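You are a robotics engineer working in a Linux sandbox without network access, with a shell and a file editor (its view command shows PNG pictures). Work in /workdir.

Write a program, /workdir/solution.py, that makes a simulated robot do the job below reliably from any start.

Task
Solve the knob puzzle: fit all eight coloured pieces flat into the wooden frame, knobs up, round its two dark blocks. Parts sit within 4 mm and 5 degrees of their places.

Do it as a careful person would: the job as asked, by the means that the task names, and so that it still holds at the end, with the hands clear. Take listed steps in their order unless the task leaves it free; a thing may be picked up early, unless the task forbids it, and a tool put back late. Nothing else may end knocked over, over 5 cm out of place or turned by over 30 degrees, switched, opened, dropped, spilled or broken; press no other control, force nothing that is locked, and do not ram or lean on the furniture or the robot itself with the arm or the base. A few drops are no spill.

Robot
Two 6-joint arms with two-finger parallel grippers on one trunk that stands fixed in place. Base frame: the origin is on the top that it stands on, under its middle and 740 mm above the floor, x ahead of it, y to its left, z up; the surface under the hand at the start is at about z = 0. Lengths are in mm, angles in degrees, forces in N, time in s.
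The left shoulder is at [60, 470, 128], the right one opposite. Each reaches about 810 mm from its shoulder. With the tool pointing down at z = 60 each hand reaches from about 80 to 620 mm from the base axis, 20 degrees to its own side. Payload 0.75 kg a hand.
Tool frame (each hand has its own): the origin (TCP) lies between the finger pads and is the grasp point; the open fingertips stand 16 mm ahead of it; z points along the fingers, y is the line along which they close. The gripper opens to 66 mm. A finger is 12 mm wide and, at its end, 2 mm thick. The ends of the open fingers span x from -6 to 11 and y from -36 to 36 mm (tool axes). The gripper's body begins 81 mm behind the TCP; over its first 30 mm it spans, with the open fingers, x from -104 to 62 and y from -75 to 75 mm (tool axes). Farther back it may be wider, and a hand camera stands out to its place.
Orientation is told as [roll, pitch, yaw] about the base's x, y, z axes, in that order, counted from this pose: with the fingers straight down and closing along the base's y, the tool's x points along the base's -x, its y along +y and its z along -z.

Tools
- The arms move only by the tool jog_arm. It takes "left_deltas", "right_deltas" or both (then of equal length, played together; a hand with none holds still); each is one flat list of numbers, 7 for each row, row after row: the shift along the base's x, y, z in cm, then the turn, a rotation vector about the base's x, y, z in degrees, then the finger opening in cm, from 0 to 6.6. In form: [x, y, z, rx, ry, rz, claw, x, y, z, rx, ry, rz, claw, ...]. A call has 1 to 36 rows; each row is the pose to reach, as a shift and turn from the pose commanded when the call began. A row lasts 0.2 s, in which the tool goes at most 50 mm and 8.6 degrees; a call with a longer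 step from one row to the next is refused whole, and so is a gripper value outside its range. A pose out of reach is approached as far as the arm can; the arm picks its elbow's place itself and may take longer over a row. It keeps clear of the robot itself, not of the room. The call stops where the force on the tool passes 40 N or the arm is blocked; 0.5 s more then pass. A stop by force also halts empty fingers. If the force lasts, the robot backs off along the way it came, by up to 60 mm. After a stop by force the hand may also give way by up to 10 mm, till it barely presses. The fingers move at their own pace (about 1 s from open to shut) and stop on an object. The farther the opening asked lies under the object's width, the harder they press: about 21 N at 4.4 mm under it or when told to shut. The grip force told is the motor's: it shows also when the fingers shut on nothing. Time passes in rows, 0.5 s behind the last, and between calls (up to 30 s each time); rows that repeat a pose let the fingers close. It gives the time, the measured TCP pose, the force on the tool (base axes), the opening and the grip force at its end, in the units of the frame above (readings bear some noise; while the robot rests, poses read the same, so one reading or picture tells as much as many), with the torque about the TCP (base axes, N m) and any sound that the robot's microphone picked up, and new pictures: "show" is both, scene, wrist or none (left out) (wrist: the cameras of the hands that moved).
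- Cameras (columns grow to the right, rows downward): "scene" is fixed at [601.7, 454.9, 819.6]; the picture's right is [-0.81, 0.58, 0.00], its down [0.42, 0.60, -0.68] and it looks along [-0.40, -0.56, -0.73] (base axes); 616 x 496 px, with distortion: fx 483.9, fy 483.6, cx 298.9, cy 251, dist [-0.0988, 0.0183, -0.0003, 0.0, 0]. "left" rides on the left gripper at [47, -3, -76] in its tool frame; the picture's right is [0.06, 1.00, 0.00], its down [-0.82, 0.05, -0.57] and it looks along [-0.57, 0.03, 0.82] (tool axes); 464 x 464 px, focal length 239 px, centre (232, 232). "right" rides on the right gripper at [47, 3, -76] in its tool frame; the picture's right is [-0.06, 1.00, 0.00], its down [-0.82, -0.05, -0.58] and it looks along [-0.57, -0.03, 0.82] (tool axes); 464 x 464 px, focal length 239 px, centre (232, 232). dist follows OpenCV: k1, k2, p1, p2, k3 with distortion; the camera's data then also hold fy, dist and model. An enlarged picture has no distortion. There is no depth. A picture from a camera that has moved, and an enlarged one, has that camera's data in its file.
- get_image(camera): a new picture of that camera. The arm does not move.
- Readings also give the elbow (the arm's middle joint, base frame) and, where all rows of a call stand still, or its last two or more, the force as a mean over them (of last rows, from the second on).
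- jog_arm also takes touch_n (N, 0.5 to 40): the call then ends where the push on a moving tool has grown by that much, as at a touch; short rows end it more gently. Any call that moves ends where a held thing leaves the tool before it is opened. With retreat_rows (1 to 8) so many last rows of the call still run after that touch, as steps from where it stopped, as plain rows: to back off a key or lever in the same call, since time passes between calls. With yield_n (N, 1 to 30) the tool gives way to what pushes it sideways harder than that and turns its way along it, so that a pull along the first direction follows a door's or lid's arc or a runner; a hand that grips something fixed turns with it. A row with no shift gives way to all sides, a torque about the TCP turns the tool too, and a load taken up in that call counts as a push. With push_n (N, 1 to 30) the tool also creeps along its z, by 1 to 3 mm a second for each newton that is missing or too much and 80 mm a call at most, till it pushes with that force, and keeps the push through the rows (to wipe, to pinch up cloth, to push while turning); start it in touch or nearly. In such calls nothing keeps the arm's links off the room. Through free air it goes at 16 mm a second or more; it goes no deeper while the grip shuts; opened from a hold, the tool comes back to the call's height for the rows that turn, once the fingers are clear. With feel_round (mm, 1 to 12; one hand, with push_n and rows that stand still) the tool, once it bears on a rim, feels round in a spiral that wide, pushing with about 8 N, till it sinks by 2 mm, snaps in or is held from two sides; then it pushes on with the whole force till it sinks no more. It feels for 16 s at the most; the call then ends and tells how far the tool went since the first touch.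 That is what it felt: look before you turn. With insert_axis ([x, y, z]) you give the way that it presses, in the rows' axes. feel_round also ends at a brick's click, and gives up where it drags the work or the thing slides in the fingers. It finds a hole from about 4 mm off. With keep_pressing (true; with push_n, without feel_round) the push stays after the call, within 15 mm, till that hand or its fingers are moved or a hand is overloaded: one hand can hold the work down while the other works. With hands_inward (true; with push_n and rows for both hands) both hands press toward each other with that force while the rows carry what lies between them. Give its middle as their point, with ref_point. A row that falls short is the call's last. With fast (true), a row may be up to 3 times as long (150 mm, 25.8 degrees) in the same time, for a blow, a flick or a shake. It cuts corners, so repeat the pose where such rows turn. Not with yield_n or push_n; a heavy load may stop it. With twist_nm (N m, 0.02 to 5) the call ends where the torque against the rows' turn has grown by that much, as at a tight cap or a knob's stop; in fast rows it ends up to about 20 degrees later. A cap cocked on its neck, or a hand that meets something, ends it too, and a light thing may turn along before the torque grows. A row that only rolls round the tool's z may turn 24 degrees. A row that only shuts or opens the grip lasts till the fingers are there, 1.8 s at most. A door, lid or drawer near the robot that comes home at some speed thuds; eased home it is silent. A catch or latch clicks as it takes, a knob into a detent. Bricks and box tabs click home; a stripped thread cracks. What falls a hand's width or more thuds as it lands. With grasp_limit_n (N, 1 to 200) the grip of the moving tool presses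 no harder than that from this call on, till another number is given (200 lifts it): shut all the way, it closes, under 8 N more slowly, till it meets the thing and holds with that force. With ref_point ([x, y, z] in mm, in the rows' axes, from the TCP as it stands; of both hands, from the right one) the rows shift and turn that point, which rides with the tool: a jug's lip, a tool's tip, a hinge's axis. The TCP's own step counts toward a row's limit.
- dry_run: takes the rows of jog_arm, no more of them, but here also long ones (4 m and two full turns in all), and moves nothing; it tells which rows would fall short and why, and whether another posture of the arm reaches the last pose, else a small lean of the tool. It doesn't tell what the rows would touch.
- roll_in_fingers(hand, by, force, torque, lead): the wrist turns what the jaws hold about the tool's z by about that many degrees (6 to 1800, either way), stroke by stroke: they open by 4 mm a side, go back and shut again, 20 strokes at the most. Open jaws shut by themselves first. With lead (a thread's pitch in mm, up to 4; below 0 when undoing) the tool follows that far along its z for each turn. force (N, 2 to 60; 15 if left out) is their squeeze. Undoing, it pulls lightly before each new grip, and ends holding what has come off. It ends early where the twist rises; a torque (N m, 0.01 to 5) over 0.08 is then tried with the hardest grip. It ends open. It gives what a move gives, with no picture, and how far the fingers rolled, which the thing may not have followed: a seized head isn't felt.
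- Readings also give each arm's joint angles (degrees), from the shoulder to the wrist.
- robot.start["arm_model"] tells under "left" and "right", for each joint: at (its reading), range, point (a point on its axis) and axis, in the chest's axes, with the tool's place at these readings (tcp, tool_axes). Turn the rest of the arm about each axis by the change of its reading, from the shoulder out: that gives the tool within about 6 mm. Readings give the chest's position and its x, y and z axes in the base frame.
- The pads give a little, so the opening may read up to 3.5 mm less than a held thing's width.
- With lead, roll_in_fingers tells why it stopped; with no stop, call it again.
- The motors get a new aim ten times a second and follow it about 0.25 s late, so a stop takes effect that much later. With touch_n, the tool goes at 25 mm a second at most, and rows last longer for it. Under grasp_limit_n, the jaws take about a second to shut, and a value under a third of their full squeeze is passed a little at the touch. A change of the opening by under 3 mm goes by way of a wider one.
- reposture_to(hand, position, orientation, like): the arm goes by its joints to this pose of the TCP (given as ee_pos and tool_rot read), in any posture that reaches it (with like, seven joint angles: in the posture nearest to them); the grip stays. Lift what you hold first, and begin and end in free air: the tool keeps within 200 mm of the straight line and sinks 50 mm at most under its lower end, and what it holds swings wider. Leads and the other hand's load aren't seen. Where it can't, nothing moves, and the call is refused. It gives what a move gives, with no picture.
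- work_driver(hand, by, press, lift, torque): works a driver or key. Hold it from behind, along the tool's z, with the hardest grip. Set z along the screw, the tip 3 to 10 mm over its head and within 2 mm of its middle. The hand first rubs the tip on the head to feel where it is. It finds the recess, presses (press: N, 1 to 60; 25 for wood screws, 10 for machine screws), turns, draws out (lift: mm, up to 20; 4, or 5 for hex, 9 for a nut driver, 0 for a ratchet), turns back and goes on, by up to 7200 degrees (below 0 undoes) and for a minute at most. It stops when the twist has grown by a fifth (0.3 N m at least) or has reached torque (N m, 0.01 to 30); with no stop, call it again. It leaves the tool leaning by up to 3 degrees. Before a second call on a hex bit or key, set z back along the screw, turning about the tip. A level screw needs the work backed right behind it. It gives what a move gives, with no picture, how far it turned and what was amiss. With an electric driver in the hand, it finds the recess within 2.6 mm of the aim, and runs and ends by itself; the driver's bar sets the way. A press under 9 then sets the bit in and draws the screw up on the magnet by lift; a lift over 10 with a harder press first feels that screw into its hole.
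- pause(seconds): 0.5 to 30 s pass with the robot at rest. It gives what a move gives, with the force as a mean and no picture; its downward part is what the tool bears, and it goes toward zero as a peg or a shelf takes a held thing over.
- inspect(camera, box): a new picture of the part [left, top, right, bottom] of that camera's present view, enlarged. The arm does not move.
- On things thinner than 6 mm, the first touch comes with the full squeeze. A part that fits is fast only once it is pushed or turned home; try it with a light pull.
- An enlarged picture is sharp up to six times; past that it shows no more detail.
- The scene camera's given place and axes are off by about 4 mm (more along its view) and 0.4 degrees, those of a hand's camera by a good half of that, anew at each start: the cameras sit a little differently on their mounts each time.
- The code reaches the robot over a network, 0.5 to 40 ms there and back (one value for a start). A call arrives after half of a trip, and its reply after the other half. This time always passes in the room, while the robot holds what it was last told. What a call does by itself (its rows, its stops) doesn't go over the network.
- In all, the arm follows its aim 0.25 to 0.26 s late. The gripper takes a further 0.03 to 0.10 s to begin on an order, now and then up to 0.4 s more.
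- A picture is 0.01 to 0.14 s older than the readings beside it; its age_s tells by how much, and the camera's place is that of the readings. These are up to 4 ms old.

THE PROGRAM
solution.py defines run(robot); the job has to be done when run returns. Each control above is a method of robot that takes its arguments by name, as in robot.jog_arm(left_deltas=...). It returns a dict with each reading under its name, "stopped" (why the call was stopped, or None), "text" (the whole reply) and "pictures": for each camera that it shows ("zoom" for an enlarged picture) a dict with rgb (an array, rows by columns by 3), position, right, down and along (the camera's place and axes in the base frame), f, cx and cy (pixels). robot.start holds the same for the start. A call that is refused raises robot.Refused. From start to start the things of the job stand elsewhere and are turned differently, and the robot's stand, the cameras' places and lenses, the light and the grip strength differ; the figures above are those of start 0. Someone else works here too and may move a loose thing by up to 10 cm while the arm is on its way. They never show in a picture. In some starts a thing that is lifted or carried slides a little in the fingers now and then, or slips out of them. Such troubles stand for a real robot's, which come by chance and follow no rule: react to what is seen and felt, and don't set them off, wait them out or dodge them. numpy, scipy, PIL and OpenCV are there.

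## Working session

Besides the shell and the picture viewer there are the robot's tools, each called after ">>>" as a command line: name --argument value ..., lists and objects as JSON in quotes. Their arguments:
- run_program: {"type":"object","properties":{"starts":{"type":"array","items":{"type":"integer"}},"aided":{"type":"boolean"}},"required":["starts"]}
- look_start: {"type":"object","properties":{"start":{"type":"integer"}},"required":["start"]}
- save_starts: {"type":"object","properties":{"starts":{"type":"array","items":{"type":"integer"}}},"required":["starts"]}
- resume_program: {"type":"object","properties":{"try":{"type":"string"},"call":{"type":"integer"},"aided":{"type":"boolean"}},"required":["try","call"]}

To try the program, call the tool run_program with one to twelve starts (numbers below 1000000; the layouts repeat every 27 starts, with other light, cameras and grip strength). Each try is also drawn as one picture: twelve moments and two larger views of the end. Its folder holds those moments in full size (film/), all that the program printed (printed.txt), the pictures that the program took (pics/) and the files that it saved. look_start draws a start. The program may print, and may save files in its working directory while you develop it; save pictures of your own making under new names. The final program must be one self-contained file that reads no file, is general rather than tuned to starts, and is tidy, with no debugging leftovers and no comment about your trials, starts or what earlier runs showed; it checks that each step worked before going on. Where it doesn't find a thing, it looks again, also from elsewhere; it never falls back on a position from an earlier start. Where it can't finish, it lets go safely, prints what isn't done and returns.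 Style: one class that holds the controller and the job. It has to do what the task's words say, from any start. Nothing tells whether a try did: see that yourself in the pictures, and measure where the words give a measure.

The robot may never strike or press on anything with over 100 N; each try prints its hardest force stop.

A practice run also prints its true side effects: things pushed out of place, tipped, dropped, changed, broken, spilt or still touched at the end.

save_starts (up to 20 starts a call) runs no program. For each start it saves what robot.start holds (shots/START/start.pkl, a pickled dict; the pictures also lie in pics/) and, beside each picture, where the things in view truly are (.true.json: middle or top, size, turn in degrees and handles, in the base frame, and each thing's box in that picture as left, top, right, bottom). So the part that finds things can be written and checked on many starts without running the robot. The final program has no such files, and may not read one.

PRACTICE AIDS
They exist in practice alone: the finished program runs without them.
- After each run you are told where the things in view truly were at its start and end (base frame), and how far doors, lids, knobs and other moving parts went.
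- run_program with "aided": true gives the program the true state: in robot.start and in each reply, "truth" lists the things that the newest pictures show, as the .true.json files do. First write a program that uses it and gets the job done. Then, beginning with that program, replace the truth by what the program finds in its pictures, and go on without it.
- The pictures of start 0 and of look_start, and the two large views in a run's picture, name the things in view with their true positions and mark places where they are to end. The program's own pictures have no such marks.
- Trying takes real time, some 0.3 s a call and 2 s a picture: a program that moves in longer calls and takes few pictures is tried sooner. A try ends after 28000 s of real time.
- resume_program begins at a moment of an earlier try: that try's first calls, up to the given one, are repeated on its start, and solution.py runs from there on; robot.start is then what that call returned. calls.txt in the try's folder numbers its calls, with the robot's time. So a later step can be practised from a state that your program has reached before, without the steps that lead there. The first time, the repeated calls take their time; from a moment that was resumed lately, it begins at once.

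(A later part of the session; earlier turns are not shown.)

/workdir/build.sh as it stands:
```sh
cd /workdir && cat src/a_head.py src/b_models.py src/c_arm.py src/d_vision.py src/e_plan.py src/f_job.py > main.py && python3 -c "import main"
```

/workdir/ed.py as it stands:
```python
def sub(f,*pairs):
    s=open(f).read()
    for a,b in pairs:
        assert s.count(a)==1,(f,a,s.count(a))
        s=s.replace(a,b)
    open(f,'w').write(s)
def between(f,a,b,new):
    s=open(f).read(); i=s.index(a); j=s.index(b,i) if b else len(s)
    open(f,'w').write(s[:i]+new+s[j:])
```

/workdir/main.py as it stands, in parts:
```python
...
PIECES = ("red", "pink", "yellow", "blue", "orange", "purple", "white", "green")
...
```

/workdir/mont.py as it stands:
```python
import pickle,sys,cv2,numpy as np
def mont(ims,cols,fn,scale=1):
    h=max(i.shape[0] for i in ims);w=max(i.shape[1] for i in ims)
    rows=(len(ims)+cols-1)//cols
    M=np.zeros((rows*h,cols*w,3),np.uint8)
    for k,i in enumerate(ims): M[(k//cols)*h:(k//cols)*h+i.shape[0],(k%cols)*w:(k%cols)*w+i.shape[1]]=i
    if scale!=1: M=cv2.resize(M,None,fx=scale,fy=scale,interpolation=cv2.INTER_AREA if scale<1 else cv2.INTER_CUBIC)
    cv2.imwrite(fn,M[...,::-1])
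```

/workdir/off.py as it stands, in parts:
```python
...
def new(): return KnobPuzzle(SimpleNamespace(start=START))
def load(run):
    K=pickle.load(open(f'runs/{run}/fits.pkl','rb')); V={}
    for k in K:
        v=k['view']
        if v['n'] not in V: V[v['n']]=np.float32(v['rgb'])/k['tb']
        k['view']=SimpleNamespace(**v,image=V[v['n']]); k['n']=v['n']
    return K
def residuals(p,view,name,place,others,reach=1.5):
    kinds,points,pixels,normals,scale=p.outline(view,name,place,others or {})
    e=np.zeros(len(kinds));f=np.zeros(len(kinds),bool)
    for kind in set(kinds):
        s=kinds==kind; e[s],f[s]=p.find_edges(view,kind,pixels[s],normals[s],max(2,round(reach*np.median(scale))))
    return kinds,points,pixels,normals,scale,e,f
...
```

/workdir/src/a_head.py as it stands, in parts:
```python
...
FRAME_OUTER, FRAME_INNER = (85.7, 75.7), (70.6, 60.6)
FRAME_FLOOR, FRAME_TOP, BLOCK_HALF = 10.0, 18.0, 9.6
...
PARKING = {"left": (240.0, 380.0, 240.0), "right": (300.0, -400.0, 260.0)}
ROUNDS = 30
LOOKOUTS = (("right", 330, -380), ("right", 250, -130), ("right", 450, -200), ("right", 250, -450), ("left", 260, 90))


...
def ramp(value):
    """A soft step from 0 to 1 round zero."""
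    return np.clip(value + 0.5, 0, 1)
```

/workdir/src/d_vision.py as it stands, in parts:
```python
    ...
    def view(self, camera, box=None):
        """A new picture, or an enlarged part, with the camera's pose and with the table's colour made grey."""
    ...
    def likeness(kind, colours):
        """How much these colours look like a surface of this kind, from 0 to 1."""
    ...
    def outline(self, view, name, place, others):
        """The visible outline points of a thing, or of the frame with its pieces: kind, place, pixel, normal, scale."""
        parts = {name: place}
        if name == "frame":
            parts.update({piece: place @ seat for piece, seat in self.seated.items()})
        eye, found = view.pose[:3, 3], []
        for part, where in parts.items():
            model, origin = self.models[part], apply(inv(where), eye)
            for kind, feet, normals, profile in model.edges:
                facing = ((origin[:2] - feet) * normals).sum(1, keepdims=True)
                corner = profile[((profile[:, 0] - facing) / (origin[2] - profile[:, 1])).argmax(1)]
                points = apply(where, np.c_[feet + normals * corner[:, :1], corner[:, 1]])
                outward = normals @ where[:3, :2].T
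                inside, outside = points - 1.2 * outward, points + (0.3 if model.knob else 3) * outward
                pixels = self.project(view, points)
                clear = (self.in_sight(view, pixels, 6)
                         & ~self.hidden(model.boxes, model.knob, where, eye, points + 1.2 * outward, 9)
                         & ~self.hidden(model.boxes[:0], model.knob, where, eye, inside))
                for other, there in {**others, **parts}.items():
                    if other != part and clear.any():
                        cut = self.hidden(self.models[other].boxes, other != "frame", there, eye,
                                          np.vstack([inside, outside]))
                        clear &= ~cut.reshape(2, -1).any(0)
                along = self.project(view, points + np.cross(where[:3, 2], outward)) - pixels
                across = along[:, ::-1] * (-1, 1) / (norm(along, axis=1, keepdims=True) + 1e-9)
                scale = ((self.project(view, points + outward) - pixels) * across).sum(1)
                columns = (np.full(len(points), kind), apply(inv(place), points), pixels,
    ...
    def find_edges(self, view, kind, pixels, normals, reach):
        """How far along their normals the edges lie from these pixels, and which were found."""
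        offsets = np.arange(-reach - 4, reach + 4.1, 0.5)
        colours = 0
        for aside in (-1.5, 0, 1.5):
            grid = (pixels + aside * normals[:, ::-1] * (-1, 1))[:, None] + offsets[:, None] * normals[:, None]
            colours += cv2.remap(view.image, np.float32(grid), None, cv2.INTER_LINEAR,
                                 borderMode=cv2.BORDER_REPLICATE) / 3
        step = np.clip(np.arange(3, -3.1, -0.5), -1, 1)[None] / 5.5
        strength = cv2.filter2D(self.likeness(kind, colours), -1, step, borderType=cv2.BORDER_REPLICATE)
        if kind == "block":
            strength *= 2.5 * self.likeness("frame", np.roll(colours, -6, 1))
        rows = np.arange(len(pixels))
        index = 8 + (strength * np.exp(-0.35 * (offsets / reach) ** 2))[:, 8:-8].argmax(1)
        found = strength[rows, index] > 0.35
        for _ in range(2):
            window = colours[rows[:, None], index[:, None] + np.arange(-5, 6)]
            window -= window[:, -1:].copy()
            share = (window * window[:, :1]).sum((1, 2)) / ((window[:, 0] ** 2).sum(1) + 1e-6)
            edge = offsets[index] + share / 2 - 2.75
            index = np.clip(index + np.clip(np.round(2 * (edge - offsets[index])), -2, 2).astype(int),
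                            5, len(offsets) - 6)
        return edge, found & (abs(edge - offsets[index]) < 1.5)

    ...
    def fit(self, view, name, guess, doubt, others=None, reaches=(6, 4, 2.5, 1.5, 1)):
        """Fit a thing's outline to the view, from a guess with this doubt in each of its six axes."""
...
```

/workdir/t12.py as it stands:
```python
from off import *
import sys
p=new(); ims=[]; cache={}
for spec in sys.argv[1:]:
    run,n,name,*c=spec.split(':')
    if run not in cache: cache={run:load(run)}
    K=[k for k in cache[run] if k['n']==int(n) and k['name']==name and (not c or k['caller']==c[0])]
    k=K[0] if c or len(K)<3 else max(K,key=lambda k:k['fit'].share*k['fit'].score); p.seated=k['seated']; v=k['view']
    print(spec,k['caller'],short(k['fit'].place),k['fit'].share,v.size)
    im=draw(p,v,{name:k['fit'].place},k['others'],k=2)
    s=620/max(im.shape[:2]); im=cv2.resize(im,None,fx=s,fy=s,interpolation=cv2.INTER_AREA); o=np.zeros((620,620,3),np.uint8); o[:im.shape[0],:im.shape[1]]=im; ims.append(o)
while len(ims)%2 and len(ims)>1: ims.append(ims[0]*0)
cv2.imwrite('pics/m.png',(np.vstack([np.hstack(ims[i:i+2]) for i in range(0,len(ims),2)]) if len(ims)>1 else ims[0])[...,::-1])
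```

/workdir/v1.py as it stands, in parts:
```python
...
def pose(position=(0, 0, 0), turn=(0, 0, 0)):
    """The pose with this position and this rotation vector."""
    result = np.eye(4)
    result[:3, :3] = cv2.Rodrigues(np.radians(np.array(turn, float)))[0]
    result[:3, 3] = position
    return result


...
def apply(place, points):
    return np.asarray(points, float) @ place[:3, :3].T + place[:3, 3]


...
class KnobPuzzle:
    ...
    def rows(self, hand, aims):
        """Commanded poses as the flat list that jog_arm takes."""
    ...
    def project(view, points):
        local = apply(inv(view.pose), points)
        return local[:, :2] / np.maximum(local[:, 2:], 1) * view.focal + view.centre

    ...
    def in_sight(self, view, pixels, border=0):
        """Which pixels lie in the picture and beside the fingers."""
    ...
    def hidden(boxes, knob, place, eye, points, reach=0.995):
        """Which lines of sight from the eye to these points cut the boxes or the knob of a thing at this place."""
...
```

View /workdir/pics/m.png

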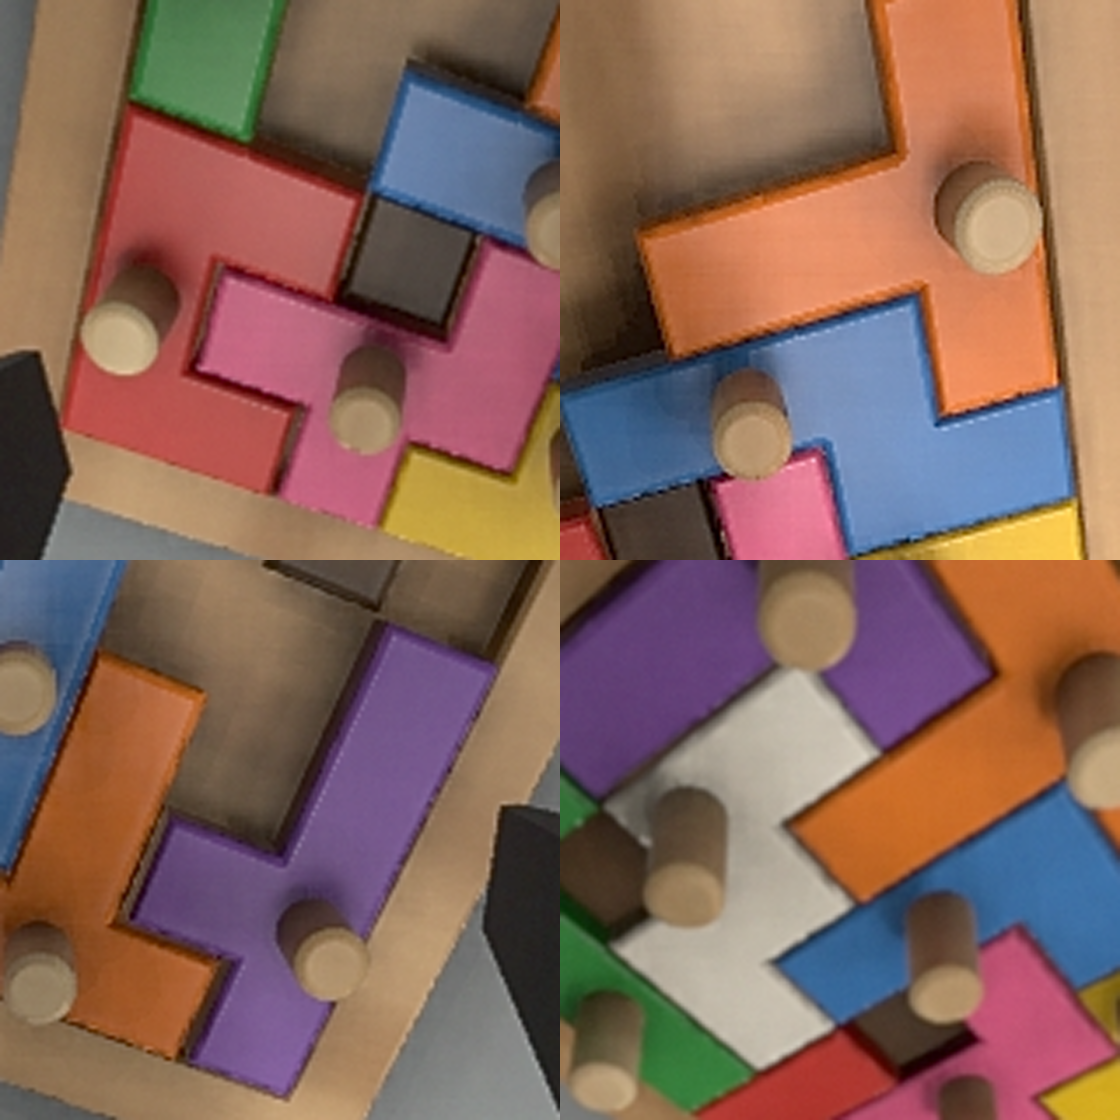

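```bash
cd /workdir; cat > t14.py <<'E'
from off import *
import sys,collections
p=new(); R=collections.defaultdict(list)
for run in sys.argv[1:]:
  for k in load(run):
    c=k['caller']; n=k['name']
    if n=='frame' or c not in('seat_of','pick','check_grip') or k['fit'].share<.7 or k['doubt'][3]>3: continue
    if c!='seat_of' and k['others']: continue
    v=k['view']; T=k['fit'].place; m=p.models[n]; kind,feet,nor,prof=m.edges[0]; eye=apply(inv(T),v.pose[:3,3])
    slope=((eye[:2]-feet)*nor).sum(1)/(eye[2]-10)
    def val(off,z):
        P=apply(T,np.c_[feet+nor*off,np.full(len(feet),z)]); px=p.project(v,P)
        ok=p.in_sight(v,px,4)&~p.hidden(m.boxes[:0],True,T,v.pose[:3,3],P)&~p.hidden(m.boxes,False,T,v.pose[:3,3],P+.8*nor@T[:3,:2].T+(0,0,1.0*(z>10)))
        for o,q in (k['others'] or {}).items(): ok&=~p.hidden(p.models[o].boxes,o!='frame',q,v.pose[:3,3],P)
        return np.where(ok,cv2.remap(v.image,np.float32(px[None]),None,cv2.INTER_LINEAR)[0].max(1),np.nan)
    top=val(-3,12); near=slope>.2
    R[c,n,'bevelN']+=list((val(-.75,11.25)/top)[near]); R[c,n,'bevelF']+=list((val(-.75,11.25)/top)[(slope>-.4)&~near]); R[c,n,'side']+=list((val(0,6)/top)[near])
for c in('seat_of','pick','check_grip'):
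    for n in PIECES:
        print(c,n,*[f"{w} {np.nanpercentile(R[c,n,w],[5,50,95])}" for w in('bevelN','bevelF','side') if np.isfinite(R[c,n,w]).sum()>5])
E
python3 t14.py 019_start{2,3,10,11,21,26}
```

```text
seat_of red bevelN [0.74 0.93 1.19] bevelF [0.58 0.83 1.01] side [0.27 0.4  0.66]
seat_of pink bevelN [0.72 0.85 1.16] bevelF [0.6  0.87 0.99] side [0.17 0.4  0.65]
seat_of yellow bevelN [0.66 0.79 1.14] bevelF [0.65 0.92 1.02] side [0.24 0.44 0.77]
seat_of blue bevelN [0.67 0.94 1.19] bevelF [0.54 0.75 0.96] side [0.07 0.3  0.59]
seat_of orange bevelN [0.71 0.93 1.02] bevelF [0.62 0.8  1.  ] side [0.3  0.43 0.73]
seat_of purple bevelN [0.71 0.92 1.13] bevelF [0.52 0.77 0.94] side [0.25 0.53 0.89]
seat_of white bevelN [0.72 0.88 1.02] bevelF [0.64 0.87 1.01] side [0.28 0.53 0.66]
seat_of green bevelN [0.79 0.95 1.18] bevelF [0.5  0.82 1.09] side [0.17 0.29 0.67]
pick red bevelN [0.98 1.11 1.52] bevelF [0.71 0.87 1.1 ] side [0.48 0.59 0.83]
pick pink bevelN [0.82 1.09 1.29] bevelF [0.76 0.92 1.14] side [0.41 0.64 0.83]
pick yellow bevelN [0.88 0.93 1.46] bevelF [0.77 0.96 1.13] side [0.3  0.44 0.99]
pick blue bevelN [0.76 1.14 1.6 ] bevelF [0.72 0.91 1.17] side [0.4  0.69 0.99]
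pick orange bevelN [0.8  1.04 1.16] bevelF [0.78 0.95 1.15] side [0.44 0.58 0.69]
pick purple bevelN [0.77 0.98 1.05] bevelF [0.72 0.86 1.11] side [0.37 0.55 0.7 ]
pick white bevelN [0.89 1.03 1.37] bevelF [0.81 0.94 1.21] side [0.4  0.65 0.97]
pick green bevelN [0.73 0.87 0.98] bevelF [0.7  0.87 1.17] side [0.27 0.41 0.49]
check_grip red bevelN [0.72 1.02 1.78] bevelF [0.66 0.9  1.14] side [0.57 0.87 1.75]
check_grip pink bevelN [0.77 1.08 1.4 ] bevelF [0.81 0.92 1.13] side [0.53 0.93 2.13]
check_grip yellow bevelN [0.89 0.97 1.27] bevelF [0.83 1.01 1.17] side [0.44 0.87 1.56]
check_grip blue bevelN [0.72 1.04 1.58] bevelF [0.71 0.9  1.19] side [0.39 0.83 1.3 ]
check_grip orange bevelN [0.93 1.09 1.33] bevelF [0.82 0.96 1.15] side [0.46 0.86 1.24]
check_grip purple bevelN [0.66 0.99 1.31] bevelF [0.71 0.89 1.17] side [0.4  0.78 1.17]
check_grip white bevelN [0.96 1.1  1.5 ] bevelF [0.82 0.97 1.17] side [0.46 0.78 1.39]
check_grip green bevelN [0.65 0.94 1.18] bevelF [0.68 0.86 1.35] side [0.3  0.77 1.42]
```

```bash
cd /workdir; python3 - <<'E'
from ed import *
sub('src/d_vision.py',
('''        """The visible outline points of a thing, or of the frame with its pieces: kind, place, pixel, normal, scale."""
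''','''        """The visible outline of a thing, or of the frame with its pieces: kinds, points, pixels, normals, scales.

        The sides of a piece that is sunk in the frame are too dark to be seen, so there its top alone counts.
        """
'''),
('''        eye, found = view.pose[:3, 3], []
''','''        eye, found, things = view.pose[:3, 3], [], {**others, **parts}
'''),
('''            for kind, feet, normals, profile in model.edges:
''','''            sunk = model.knob and "frame" in things and (
                abs(apply(inv(things["frame"]), where[:3, 3])) < (*FRAME_INNER, FRAME_TOP - 2)).all()
            for kind, feet, normals, profile in model.edges:
                kind, profile = (kind + " top", profile[1:]) if sunk else (kind, profile)
'''),
('points + 1.2 * outward, 9)','points + 1.2 * outward, 1 if sunk else 9)'),
('in {**others, **parts}.items():','in things.items():'),
('''        strength = cv2.filter2D(self.likeness(kind, colours), -1, step, borderType=cv2.BORDER_REPLICATE)
''','''        likeness, value = self.likeness(kind.split()[0], colours), colours.max(2)
        if kind.endswith("top"):
            likeness *= ramp((value / ((likeness * value).max(1, keepdims=True) + 0.01) - GATE) / 0.3)
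        strength = cv2.filter2D(likeness, -1, step, borderType=cv2.BORDER_REPLICATE)
'''),
('''        for _ in range(2):
            window''','''        if kind.endswith("top") and MODE:
            window = likeness[rows[:, None], index[:, None] + np.arange(-4, 5)]
            return offsets[index] + window.sum(1) / (window.max(1) + 1e-6) / 2 - 2.25, found
        for _ in range(2):
            window'''))
sub('src/a_head.py',('ROUNDS = 30\n','ROUNDS = 30\nGATE, MODE = 0.6, 0\n'))
E
sh build.sh; cat > t15.py <<'E'
from off import *
import sys,collections,main
p=new(); S=[]
for run in sys.argv[1:]:
    K=[k for k in load(run) if k['caller']=='seat_of' and k['doubt'][2]<1 and k['truth'] and k['truth']['foot_top_z'][0]==10]
    S+=K[::2]
for main.GATE,main.MODE in((.6,0),(.6,1),(.5,1),(.5,0)):
    R=[]
    for k in S:
        v,n=k['view'],k['name']
        fl=p.fit(v,n,k['guess'],k['doubt'],k['others'],(4,3,2,1)); fr=p.fit(v,n,fl.place,(4,4,6,6,6,3),k['others'],(4,3,2,1))
        kinds,points,pixels,normals,scale,e,fo=residuals(p,v,n,fl.place,k['others'])
        m=p.models[n]; cells=np.c_[m.cells,np.zeros(5)]; z=apply(inv(k['frame'])@fr.place,cells)[:,2]-10
        R.append((fl.share,fl.count,fr.score/(fl.score+1e-9),z.mean(),z.max(),np.median((e/scale)[fo]),np.std((e/scale)[fo])))
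    R=np.array(R); print(main.GATE,main.MODE,len(R),'share,count,ratio,zmean,zmax,bias,sd'); print(np.percentile(R,[1,10,50,90,99],axis=0))
E
python3 t15.py 019_start{2,3,10,11,21,26}
```

```text
0.6 0 293 share,count,ratio,zmean,zmax,bias,sd
[[ 0.53 38.92  0.68 -4.63 -3.73 -0.41  0.13]
 [ 0.6  52.    0.83 -2.88 -2.04 -0.29  0.23]
 [ 0.77 67.    1.05 -0.7   0.   -0.08  0.45]
 [ 0.97 82.    1.21  1.22  2.16  0.04  0.68]
 [ 1.   90.08  1.41  3.65  4.43  0.25  0.89]]
0.6 1 293 share,count,ratio,zmean,zmax,bias,sd
[[ 0.56 49.    0.8  -3.82 -3.08 -0.4   0.11]
 [ 0.7  62.    0.9  -3.04 -2.37 -0.26  0.15]
 [ 0.93 78.    1.06 -1.24 -0.65 -0.11  0.24]
 [ 1.   88.8   1.26  0.34  0.86  0.02  0.38]
 [ 1.   95.    1.52  2.01  2.74  0.14  0.49]]
0.5 1 293 share,count,ratio,zmean,zmax,bias,sd
[[ 0.67 51.    0.8  -2.63 -1.99 -0.24  0.1 ]
 [ 0.83 69.2   0.92 -1.51 -0.93 -0.15  0.14]
 [ 0.97 83.    1.04 -0.25  0.26  0.    0.2 ]
 [ 1.   91.8   1.18  1.62  2.09  0.13  0.33]
 [ 1.   96.    1.36  3.18  4.42  0.27  0.54]]
0.5 0 293 share,count,ratio,zmean,zmax,bias,sd
[[ 0.54 40.    0.69 -4.55 -3.99 -0.36  0.13]
 [ 0.61 51.2   0.89 -2.76 -2.09 -0.24  0.23]
 [ 0.78 68.    1.06 -0.54  0.04 -0.04  0.45]
 [ 0.97 82.    1.21  1.68  2.76  0.11  0.71]
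 [ 1.   90.16  1.37  4.95  6.33  0.37  0.95]]
```

```bash
cd /workdir; sed -i 's/if kind.endswith("top") and MODE:/if kind.endswith("top") and MODE or (MODE==2 and kind!="block"):/' src/d_vision.py; sh build.sh; sed -i 's/((.6,0),(.6,1),(.5,1),(.5,0))/((.45,1),(.38,1))/' t15.py; cat > t16.py <<'E'
from off import *
import sys,collections,main
p=new(); S=[]; main.GATE=.45
for run in sys.argv[1:]:
    S+=[k for k in load(run) if k['caller'] in('pick','check_grip','line_up','overview') and k['doubt'][3]<4 and k['fit'].share>.2 and not (k['caller'] in('pick','check_grip') and k['others'])][::3]
base={}
for main.MODE in(1,2):
    R=collections.defaultdict(list)
    for i,k in enumerate(S):
        v,n=k['view'],k['name']; p.seated=k['seated']
        f=p.fit(v,n,k['guess'],k['doubt'],k['others'])
        kinds,points,pixels,normals,scale,e,fo=residuals(p,v,n,f.place,k['others'])
        base.setdefault(i,f.place)
        R[k['caller']].append((f.share,f.score/max(1,f.count),(f.place-base[i])[2,3],norm((f.place-base[i])[:2,3]),np.median((e/scale)[fo]),np.std((e/scale)[fo])))
    for c in R: print(main.MODE,c,len(R[c]),'share,sc/n,dz,dxy,bias,sd',*np.percentile(R[c],[2,15,50,98],axis=0).T)
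E
python3 t15.py 019_start{2,3,10,11,21,26} & python3 t16.py 019_start{2,3,10,11,21,26} > /tmp/a.txt; wait; cat /tmp/a.txt
```

```text
0.45 1 293 share,count,ratio,zmean,zmax,bias,sd
[[ 0.64 49.92  0.78 -1.97 -1.43 -0.2   0.11]
 [ 0.8  64.2   0.9  -1.15 -0.78 -0.12  0.14]
 [ 0.97 83.    1.03  0.01  0.51  0.03  0.21]
 [ 1.   92.    1.21  2.11  2.77  0.16  0.37]
 [ 1.   96.    1.39  4.01  5.05  0.34  0.71]]
0.38 1 293 share,count,ratio,zmean,zmax,bias,sd
[[ 0.57 43.92  0.8  -1.76 -1.4  -0.17  0.11]
 [ 0.74 59.2   0.87 -0.91 -0.49 -0.1   0.14]
 [ 0.95 82.    1.02  0.33  0.84  0.06  0.23]
 [ 1.   92.    1.24  2.73  3.43  0.2   0.45]
 [ 1.   95.08  1.45  3.96  5.36  0.38  0.76]]
1 overview 38 share,sc/n,dz,dxy,bias,sd [0.67 0.74 0.8  0.96] [0.86 0.88 0.92 0.98] [0. 0. 0. 0.] [0. 0. 0. 0.] [-0.01 -0.    0.01  0.03] [0.08 0.27 0.41 0.75]
1 check_grip 96 share,sc/n,dz,dxy,bias,sd [0.58 0.7  0.91 1.  ] [0.84 0.89 0.94 1.  ] [0. 0. 0. 0.] [0. 0. 0. 0.] [-0.17 -0.05 -0.01  0.04] [0.04 0.11 0.27 0.94]
1 line_up 72 share,sc/n,dz,dxy,bias,sd [0.38 0.68 0.84 1.  ] [0.85 0.88 0.91 0.98] [0. 0. 0. 0.] [0. 0. 0. 0.] [-0.04 -0.01  0.02  0.17] [0.1  0.2  0.36 0.93]
1 pick 33 share,sc/n,dz,dxy,bias,sd [0.83 0.89 0.99 1.  ] [0.87 0.92 0.95 0.99] [0. 0. 0. 0.] [0. 0. 0. 0.] [-0.04 -0.02  0.    0.04] [0.06 0.09 0.13 0.48]
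2 overview 38 share,sc/n,dz,dxy,bias,sd [0.67 0.72 0.83 0.96] [0.86 0.87 0.91 0.99] [0.83 0.92 1.09 1.28] [0.08 0.14 0.29 0.62] [-0.02 -0.    0.01  0.03] [0.08 0.3  0.44 0.77]
2 check_grip 96 share,sc/n,dz,dxy,bias,sd [0.54 0.66 0.85 1.  ] [0.85 0.89 0.93 0.99] [-0.48 -0.24  0.03  0.5 ] [0.04 0.1  0.24 0.84] [-0.3  -0.08 -0.01  0.08] [0.06 0.13 0.29 0.86]
2 line_up 72 share,sc/n,dz,dxy,bias,sd [0.36 0.7  0.83 1.  ] [0.85 0.88 0.91 0.98] [0.01 0.18 0.32 1.  ] [0.04 0.13 0.26 1.34] [-0.04  0.    0.02  0.16] [0.11 0.2  0.38 1.1 ]
2 pick 33 share,sc/n,dz,dxy,bias,sd [0.73 0.81 0.88 1.  ] [0.88 0.9  0.94 1.  ] [-0.5  -0.11  0.7   2.12] [0.09 0.16 0.27 0.63] [-0.05 -0.01  0.01  0.11] [0.07 0.1  0.23 0.45]
```

```bash
cd /workdir; python3 - <<'E'
from ed import *
sub('src/d_vision.py',(' and MODE or (MODE==2 and kind!="block"):',':'),('- GATE)','- 0.48)'))
sub('src/a_head.py',('GATE, MODE = 0.6, 0\n',''))
E
sh build.sh; grep "check_grip" runs/019*/dev.txt | awk '{for(i=1;i<=NF;i++) if($i~/^sh0/ && substr($i,3)<0.68) print}' | cut -c10-170 | sed 's/dev.txt://' | head -40;  python3 t12.py 019_start3:360:frame 019_start10:214:frame 019_start10:383:frame 019_start11:660:frame
```

```text
start10/ 339     check_grip orange [476.4 -186.2 30.4 y80.7 t0.2] sh0.66 n41 sc35 near 1.09 t3.1 TRUE[ 468.6 -185.2   76. ] z29 t1
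start11/ 465     check_grip blue [523.3 -239.3 57.3 y93.0 t0.2] sh0.55 n36 sc38 near 1.01 t5.3 TRUE[ 522.3 -236.6   92. ] z58 t0
start11/ 468     check_grip blue [522.9 -238.9 51.2 y92.6 t0.4] sh0.66 n43 sc40 near 1.09 t2.8 TRUE[ 522.3 -236.6   92. ] z51 t0
start11/ 472     check_grip blue [523.8 -239.0 28.8 y93.0 t0.3] sh0.60 n39 sc38 near 1.14 t6.3 TRUE[ 523.3 -235.6   92. ] z29 t0
start11/ 616     check_grip blue [523.4 -233.0 53.1 y93.7 t0.2] sh0.66 n35 sc34 FREE 1.35 t0.2 TRUE[ 522.5 -230.5   93. ] z53 t0
start11/ 620     check_grip blue [524.8 -238.0 51.9 y93.9 t0.5] sh0.63 n34 sc30 near 1.10 t1.6 TRUE[ 523.5 -236.5   93. ] z52 t0
start2/ 208     check_grip blue [335.5 -352.8 52.0 y101.1 t0.3] sh0.65 n43 sc41 near 0.96 t1.0 TRUE[ 336.9 -354.7  102. ] z49 t1
start2/ 211     check_grip blue [335.4 -353.5 31.6 y102.0 t0.4] sh0.56 n37 sc34 near 1.04 t0.9 TRUE[ 335.9 -353.7  102. ] z29 t1
start2/ 416     check_grip purple [327.6 -419.7 9.0 y101.2 t5.8] sh0.40 n26 sc26 near 0.96 t5.5 TRUE[ 329.3 -416.9  102. ] z10 t1
start2/ 588     check_grip green [402.2 -361.2 14.8 y99.2 t4.4] sh0.67 n38 sc33 near 1.08 t6.4 TRUE[ 399.7 -362.1  102. ] z10 t2
start2/ 759     check_grip white [298.0 4.6 3.2 y-117.4 t0.2] sh0.67 n40 sc38 near 0.92 t8.9 TRUE[ 299.1    6.8 -117. ] z0 t0
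start2/ 816     check_grip orange [300.5 -379.3 11.8 y100.7 t0.2] sh0.59 n37 sc33 near 1.13 t1.9 TRUE[ 301.4 -381.2  102. ] z10 t0
start2/ 822     check_grip orange [295.4 -382.7 56.4 y100.3 t0.3] sh0.64 n41 sc39 near 1.06 t2.0 TRUE[ 296.4 -386.2  102. ] z54 t1
start2/ 826     check_grip orange [301.3 -378.7 53.0 y100.9 t0.4] sh0.60 n38 sc37 near 1.03 t2.1 TRUE[ 302.5 -381.5  103. ] z50 t1
start2/ 830     check_grip orange [301.2 -378.3 33.2 y101.0 t0.5] sh0.61 n38 sc34 near 1.07 t4.9 TRUE[ 302.5 -381.5  103. ] z31 t1
start21/ 198     check_grip blue [488.4 -325.2 58.4 y123.2 t0.1] sh0.67 n43 sc40 near 1.13 t10.1 TRUE[ 488.9 -323.7  124. ] z56 t0
start21/ 201     check_grip blue [489.9 -325.4 50.8 y123.0 t0.2] sh0.67 n43 sc42 near 1.02 t9.4 TRUE[ 489.9 -323.7  124. ] z49 t0
start21/ 545     check_grip white [424.0 -82.8 5.0 y-58.7 t0.0] sh0.63 n37 sc34 near 1.15 t9.5 TRUE[423.1 -78.2 -57. ] z0 t0
start26/ 615     check_grip orange [220.3 -203.5 32.7 y-24.7 t0.4] sh0.67 n43 sc38 near 0.97 t8.4 TRUE[ 222.8 -203.6  -23. ] z25 t8
start26/ 761     check_grip blue [219.8 -247.3 62.0 y-27.1 t0.1] sh0.59 n20 sc17 near 1.18 t3.6 TRUE[ 221.7 -249.8  -25. ] z55 t2
019_start3:360:frame line_up [368.7 -190.6 2.7 y-89.1 t0.1] 0.2714285714285714 [464 464]
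019_start10:214:frame line_up [525.4 -173.1 -1.8 y77.7 t0.0] 0.35714285714285715 [464 464]
019_start10:383:frame line_up [516.0 -177.1 -3.0 y80.3 t0.1] 0.3203125 [464 464]
019_start11:660:frame locate [534.5 -237.8 -1.9 y-86.8 t0.3] 0.4253075571177504 [464 464]
```

View /workdir/pics/m.png

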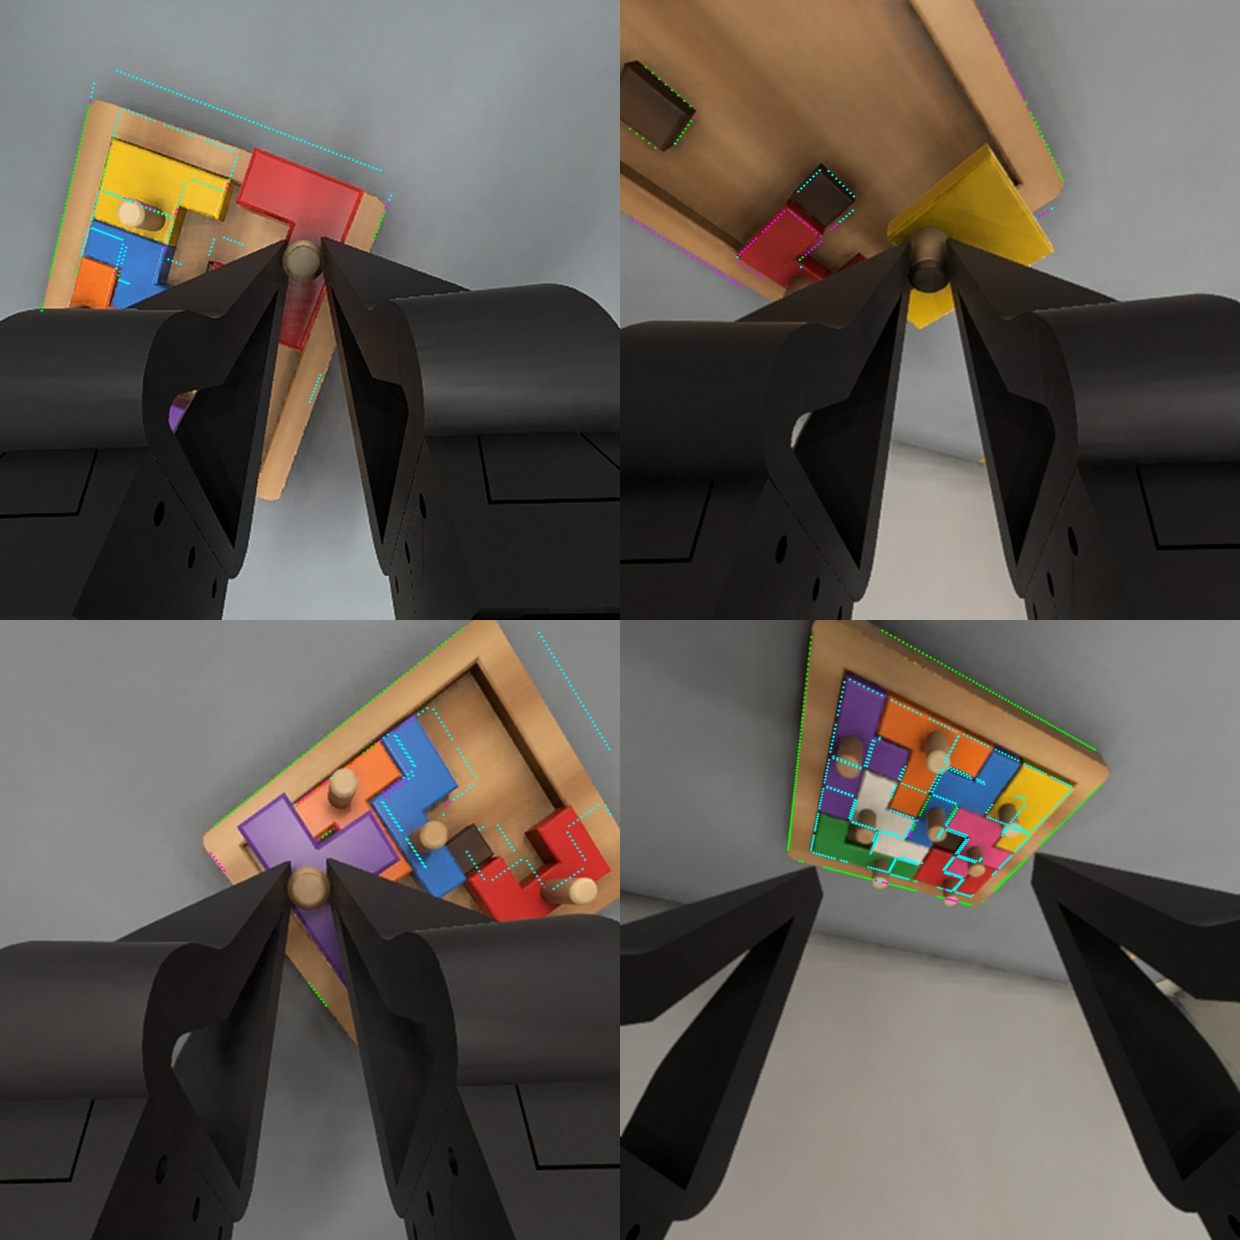

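```bash
cd /workdir; sed -i 's/im=draw(p,v,{name:k\[.fit.\].place},k\[.others.\],k=2)/im=draw(p,v,{name:k["fit"].place},k["others"],k=3)\n    if name!="frame":\n        px=p.project(v,apply(k["fit"].place,np.c_[p.models[name].cells,np.full(5,6)]))*3; c=(px.min(0)+px.max(0))\/2; r=int(max(np.ptp(px,axis=0))\/2*1.1+110); im=cv2.getRectSubPix(im,(2*r,2*r),tuple(map(float,c)))/' t12.py; python3 t12.py 019_start11:465:blue:check_grip 019_start2:211:blue:check_grip 019_start2:826:orange:check_grip 019_start21:545:white:check_grip
```

```text
019_start11:465:blue:check_grip check_grip [523.3 -239.3 57.3 y93.0 t0.2] 0.5538461538461539 [464 464]
019_start2:211:blue:check_grip check_grip [335.4 -353.5 31.6 y102.0 t0.4] 0.5606060606060606 [464 464]
019_start2:826:orange:check_grip check_grip [301.3 -378.7 53.0 y100.9 t0.4] 0.6031746031746031 [464 464]
019_start21:545:white:check_grip check_grip [424.0 -82.8 5.0 y-58.7 t0.0] 0.6271186440677966 [464 464]
```

View /workdir/pics/m.png

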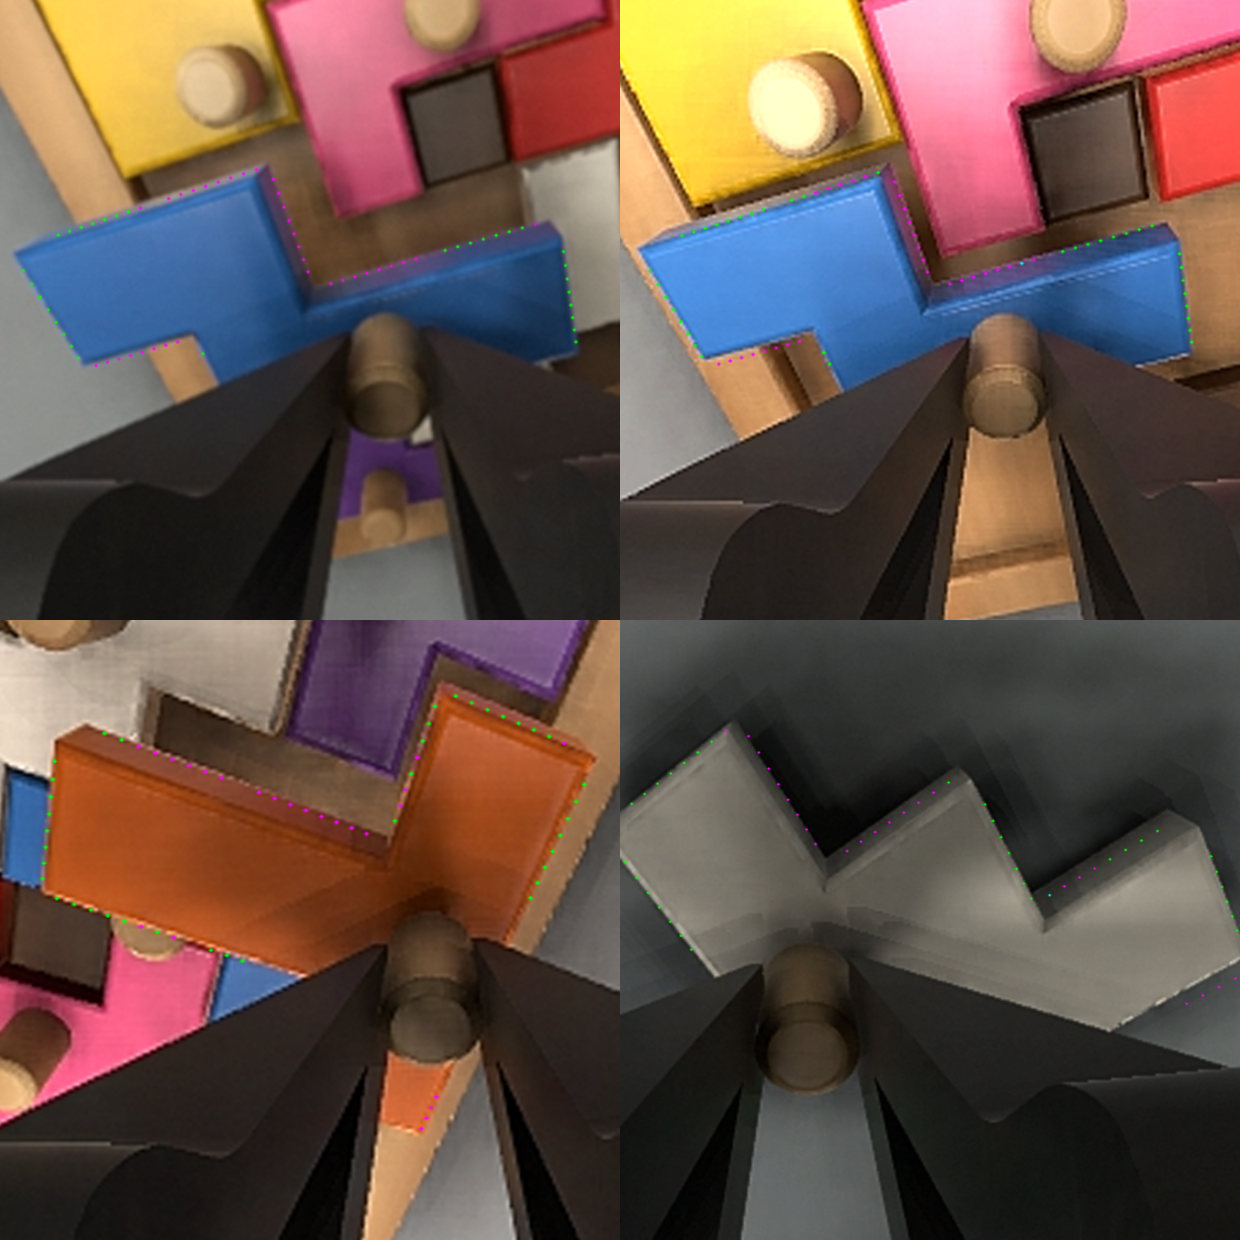

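```bash
cd /workdir && ls && wc -l src/* main.py && cat build.sh && cat solution.py
```

```text
__pycache__
build.sh
col.py
dev.py
ed.py
kin.py
main.py
mont.py
off.py
pics
plot.py
probe_cap.py
probe_motion.py
puz.py
rect.py
runs
shots
solution.py
src
start0
survey.py
t1.py
t10.py
t11.py
t12.py
t13.py
t14.py
t15.py
t16.py
t2.py
t3.py
t4.py
t5.py
t6.py
t7.py
t8.py
t9.py
v1.py
vis.py
walls.py
xlib.py
   109 src/a_head.py
    70 src/b_models.py
   173 src/c_arm.py
   293 src/d_vision.py
   168 src/e_plan.py
   321 src/f_job.py
  1134 main.py
  2268 total
cd /workdir && cat src/a_head.py src/b_models.py src/c_arm.py src/d_vision.py src/e_plan.py src/f_job.py > main.py && python3 -c "import main"
import sys; sys.path.insert(0,'/workdir')
from dev import run
```

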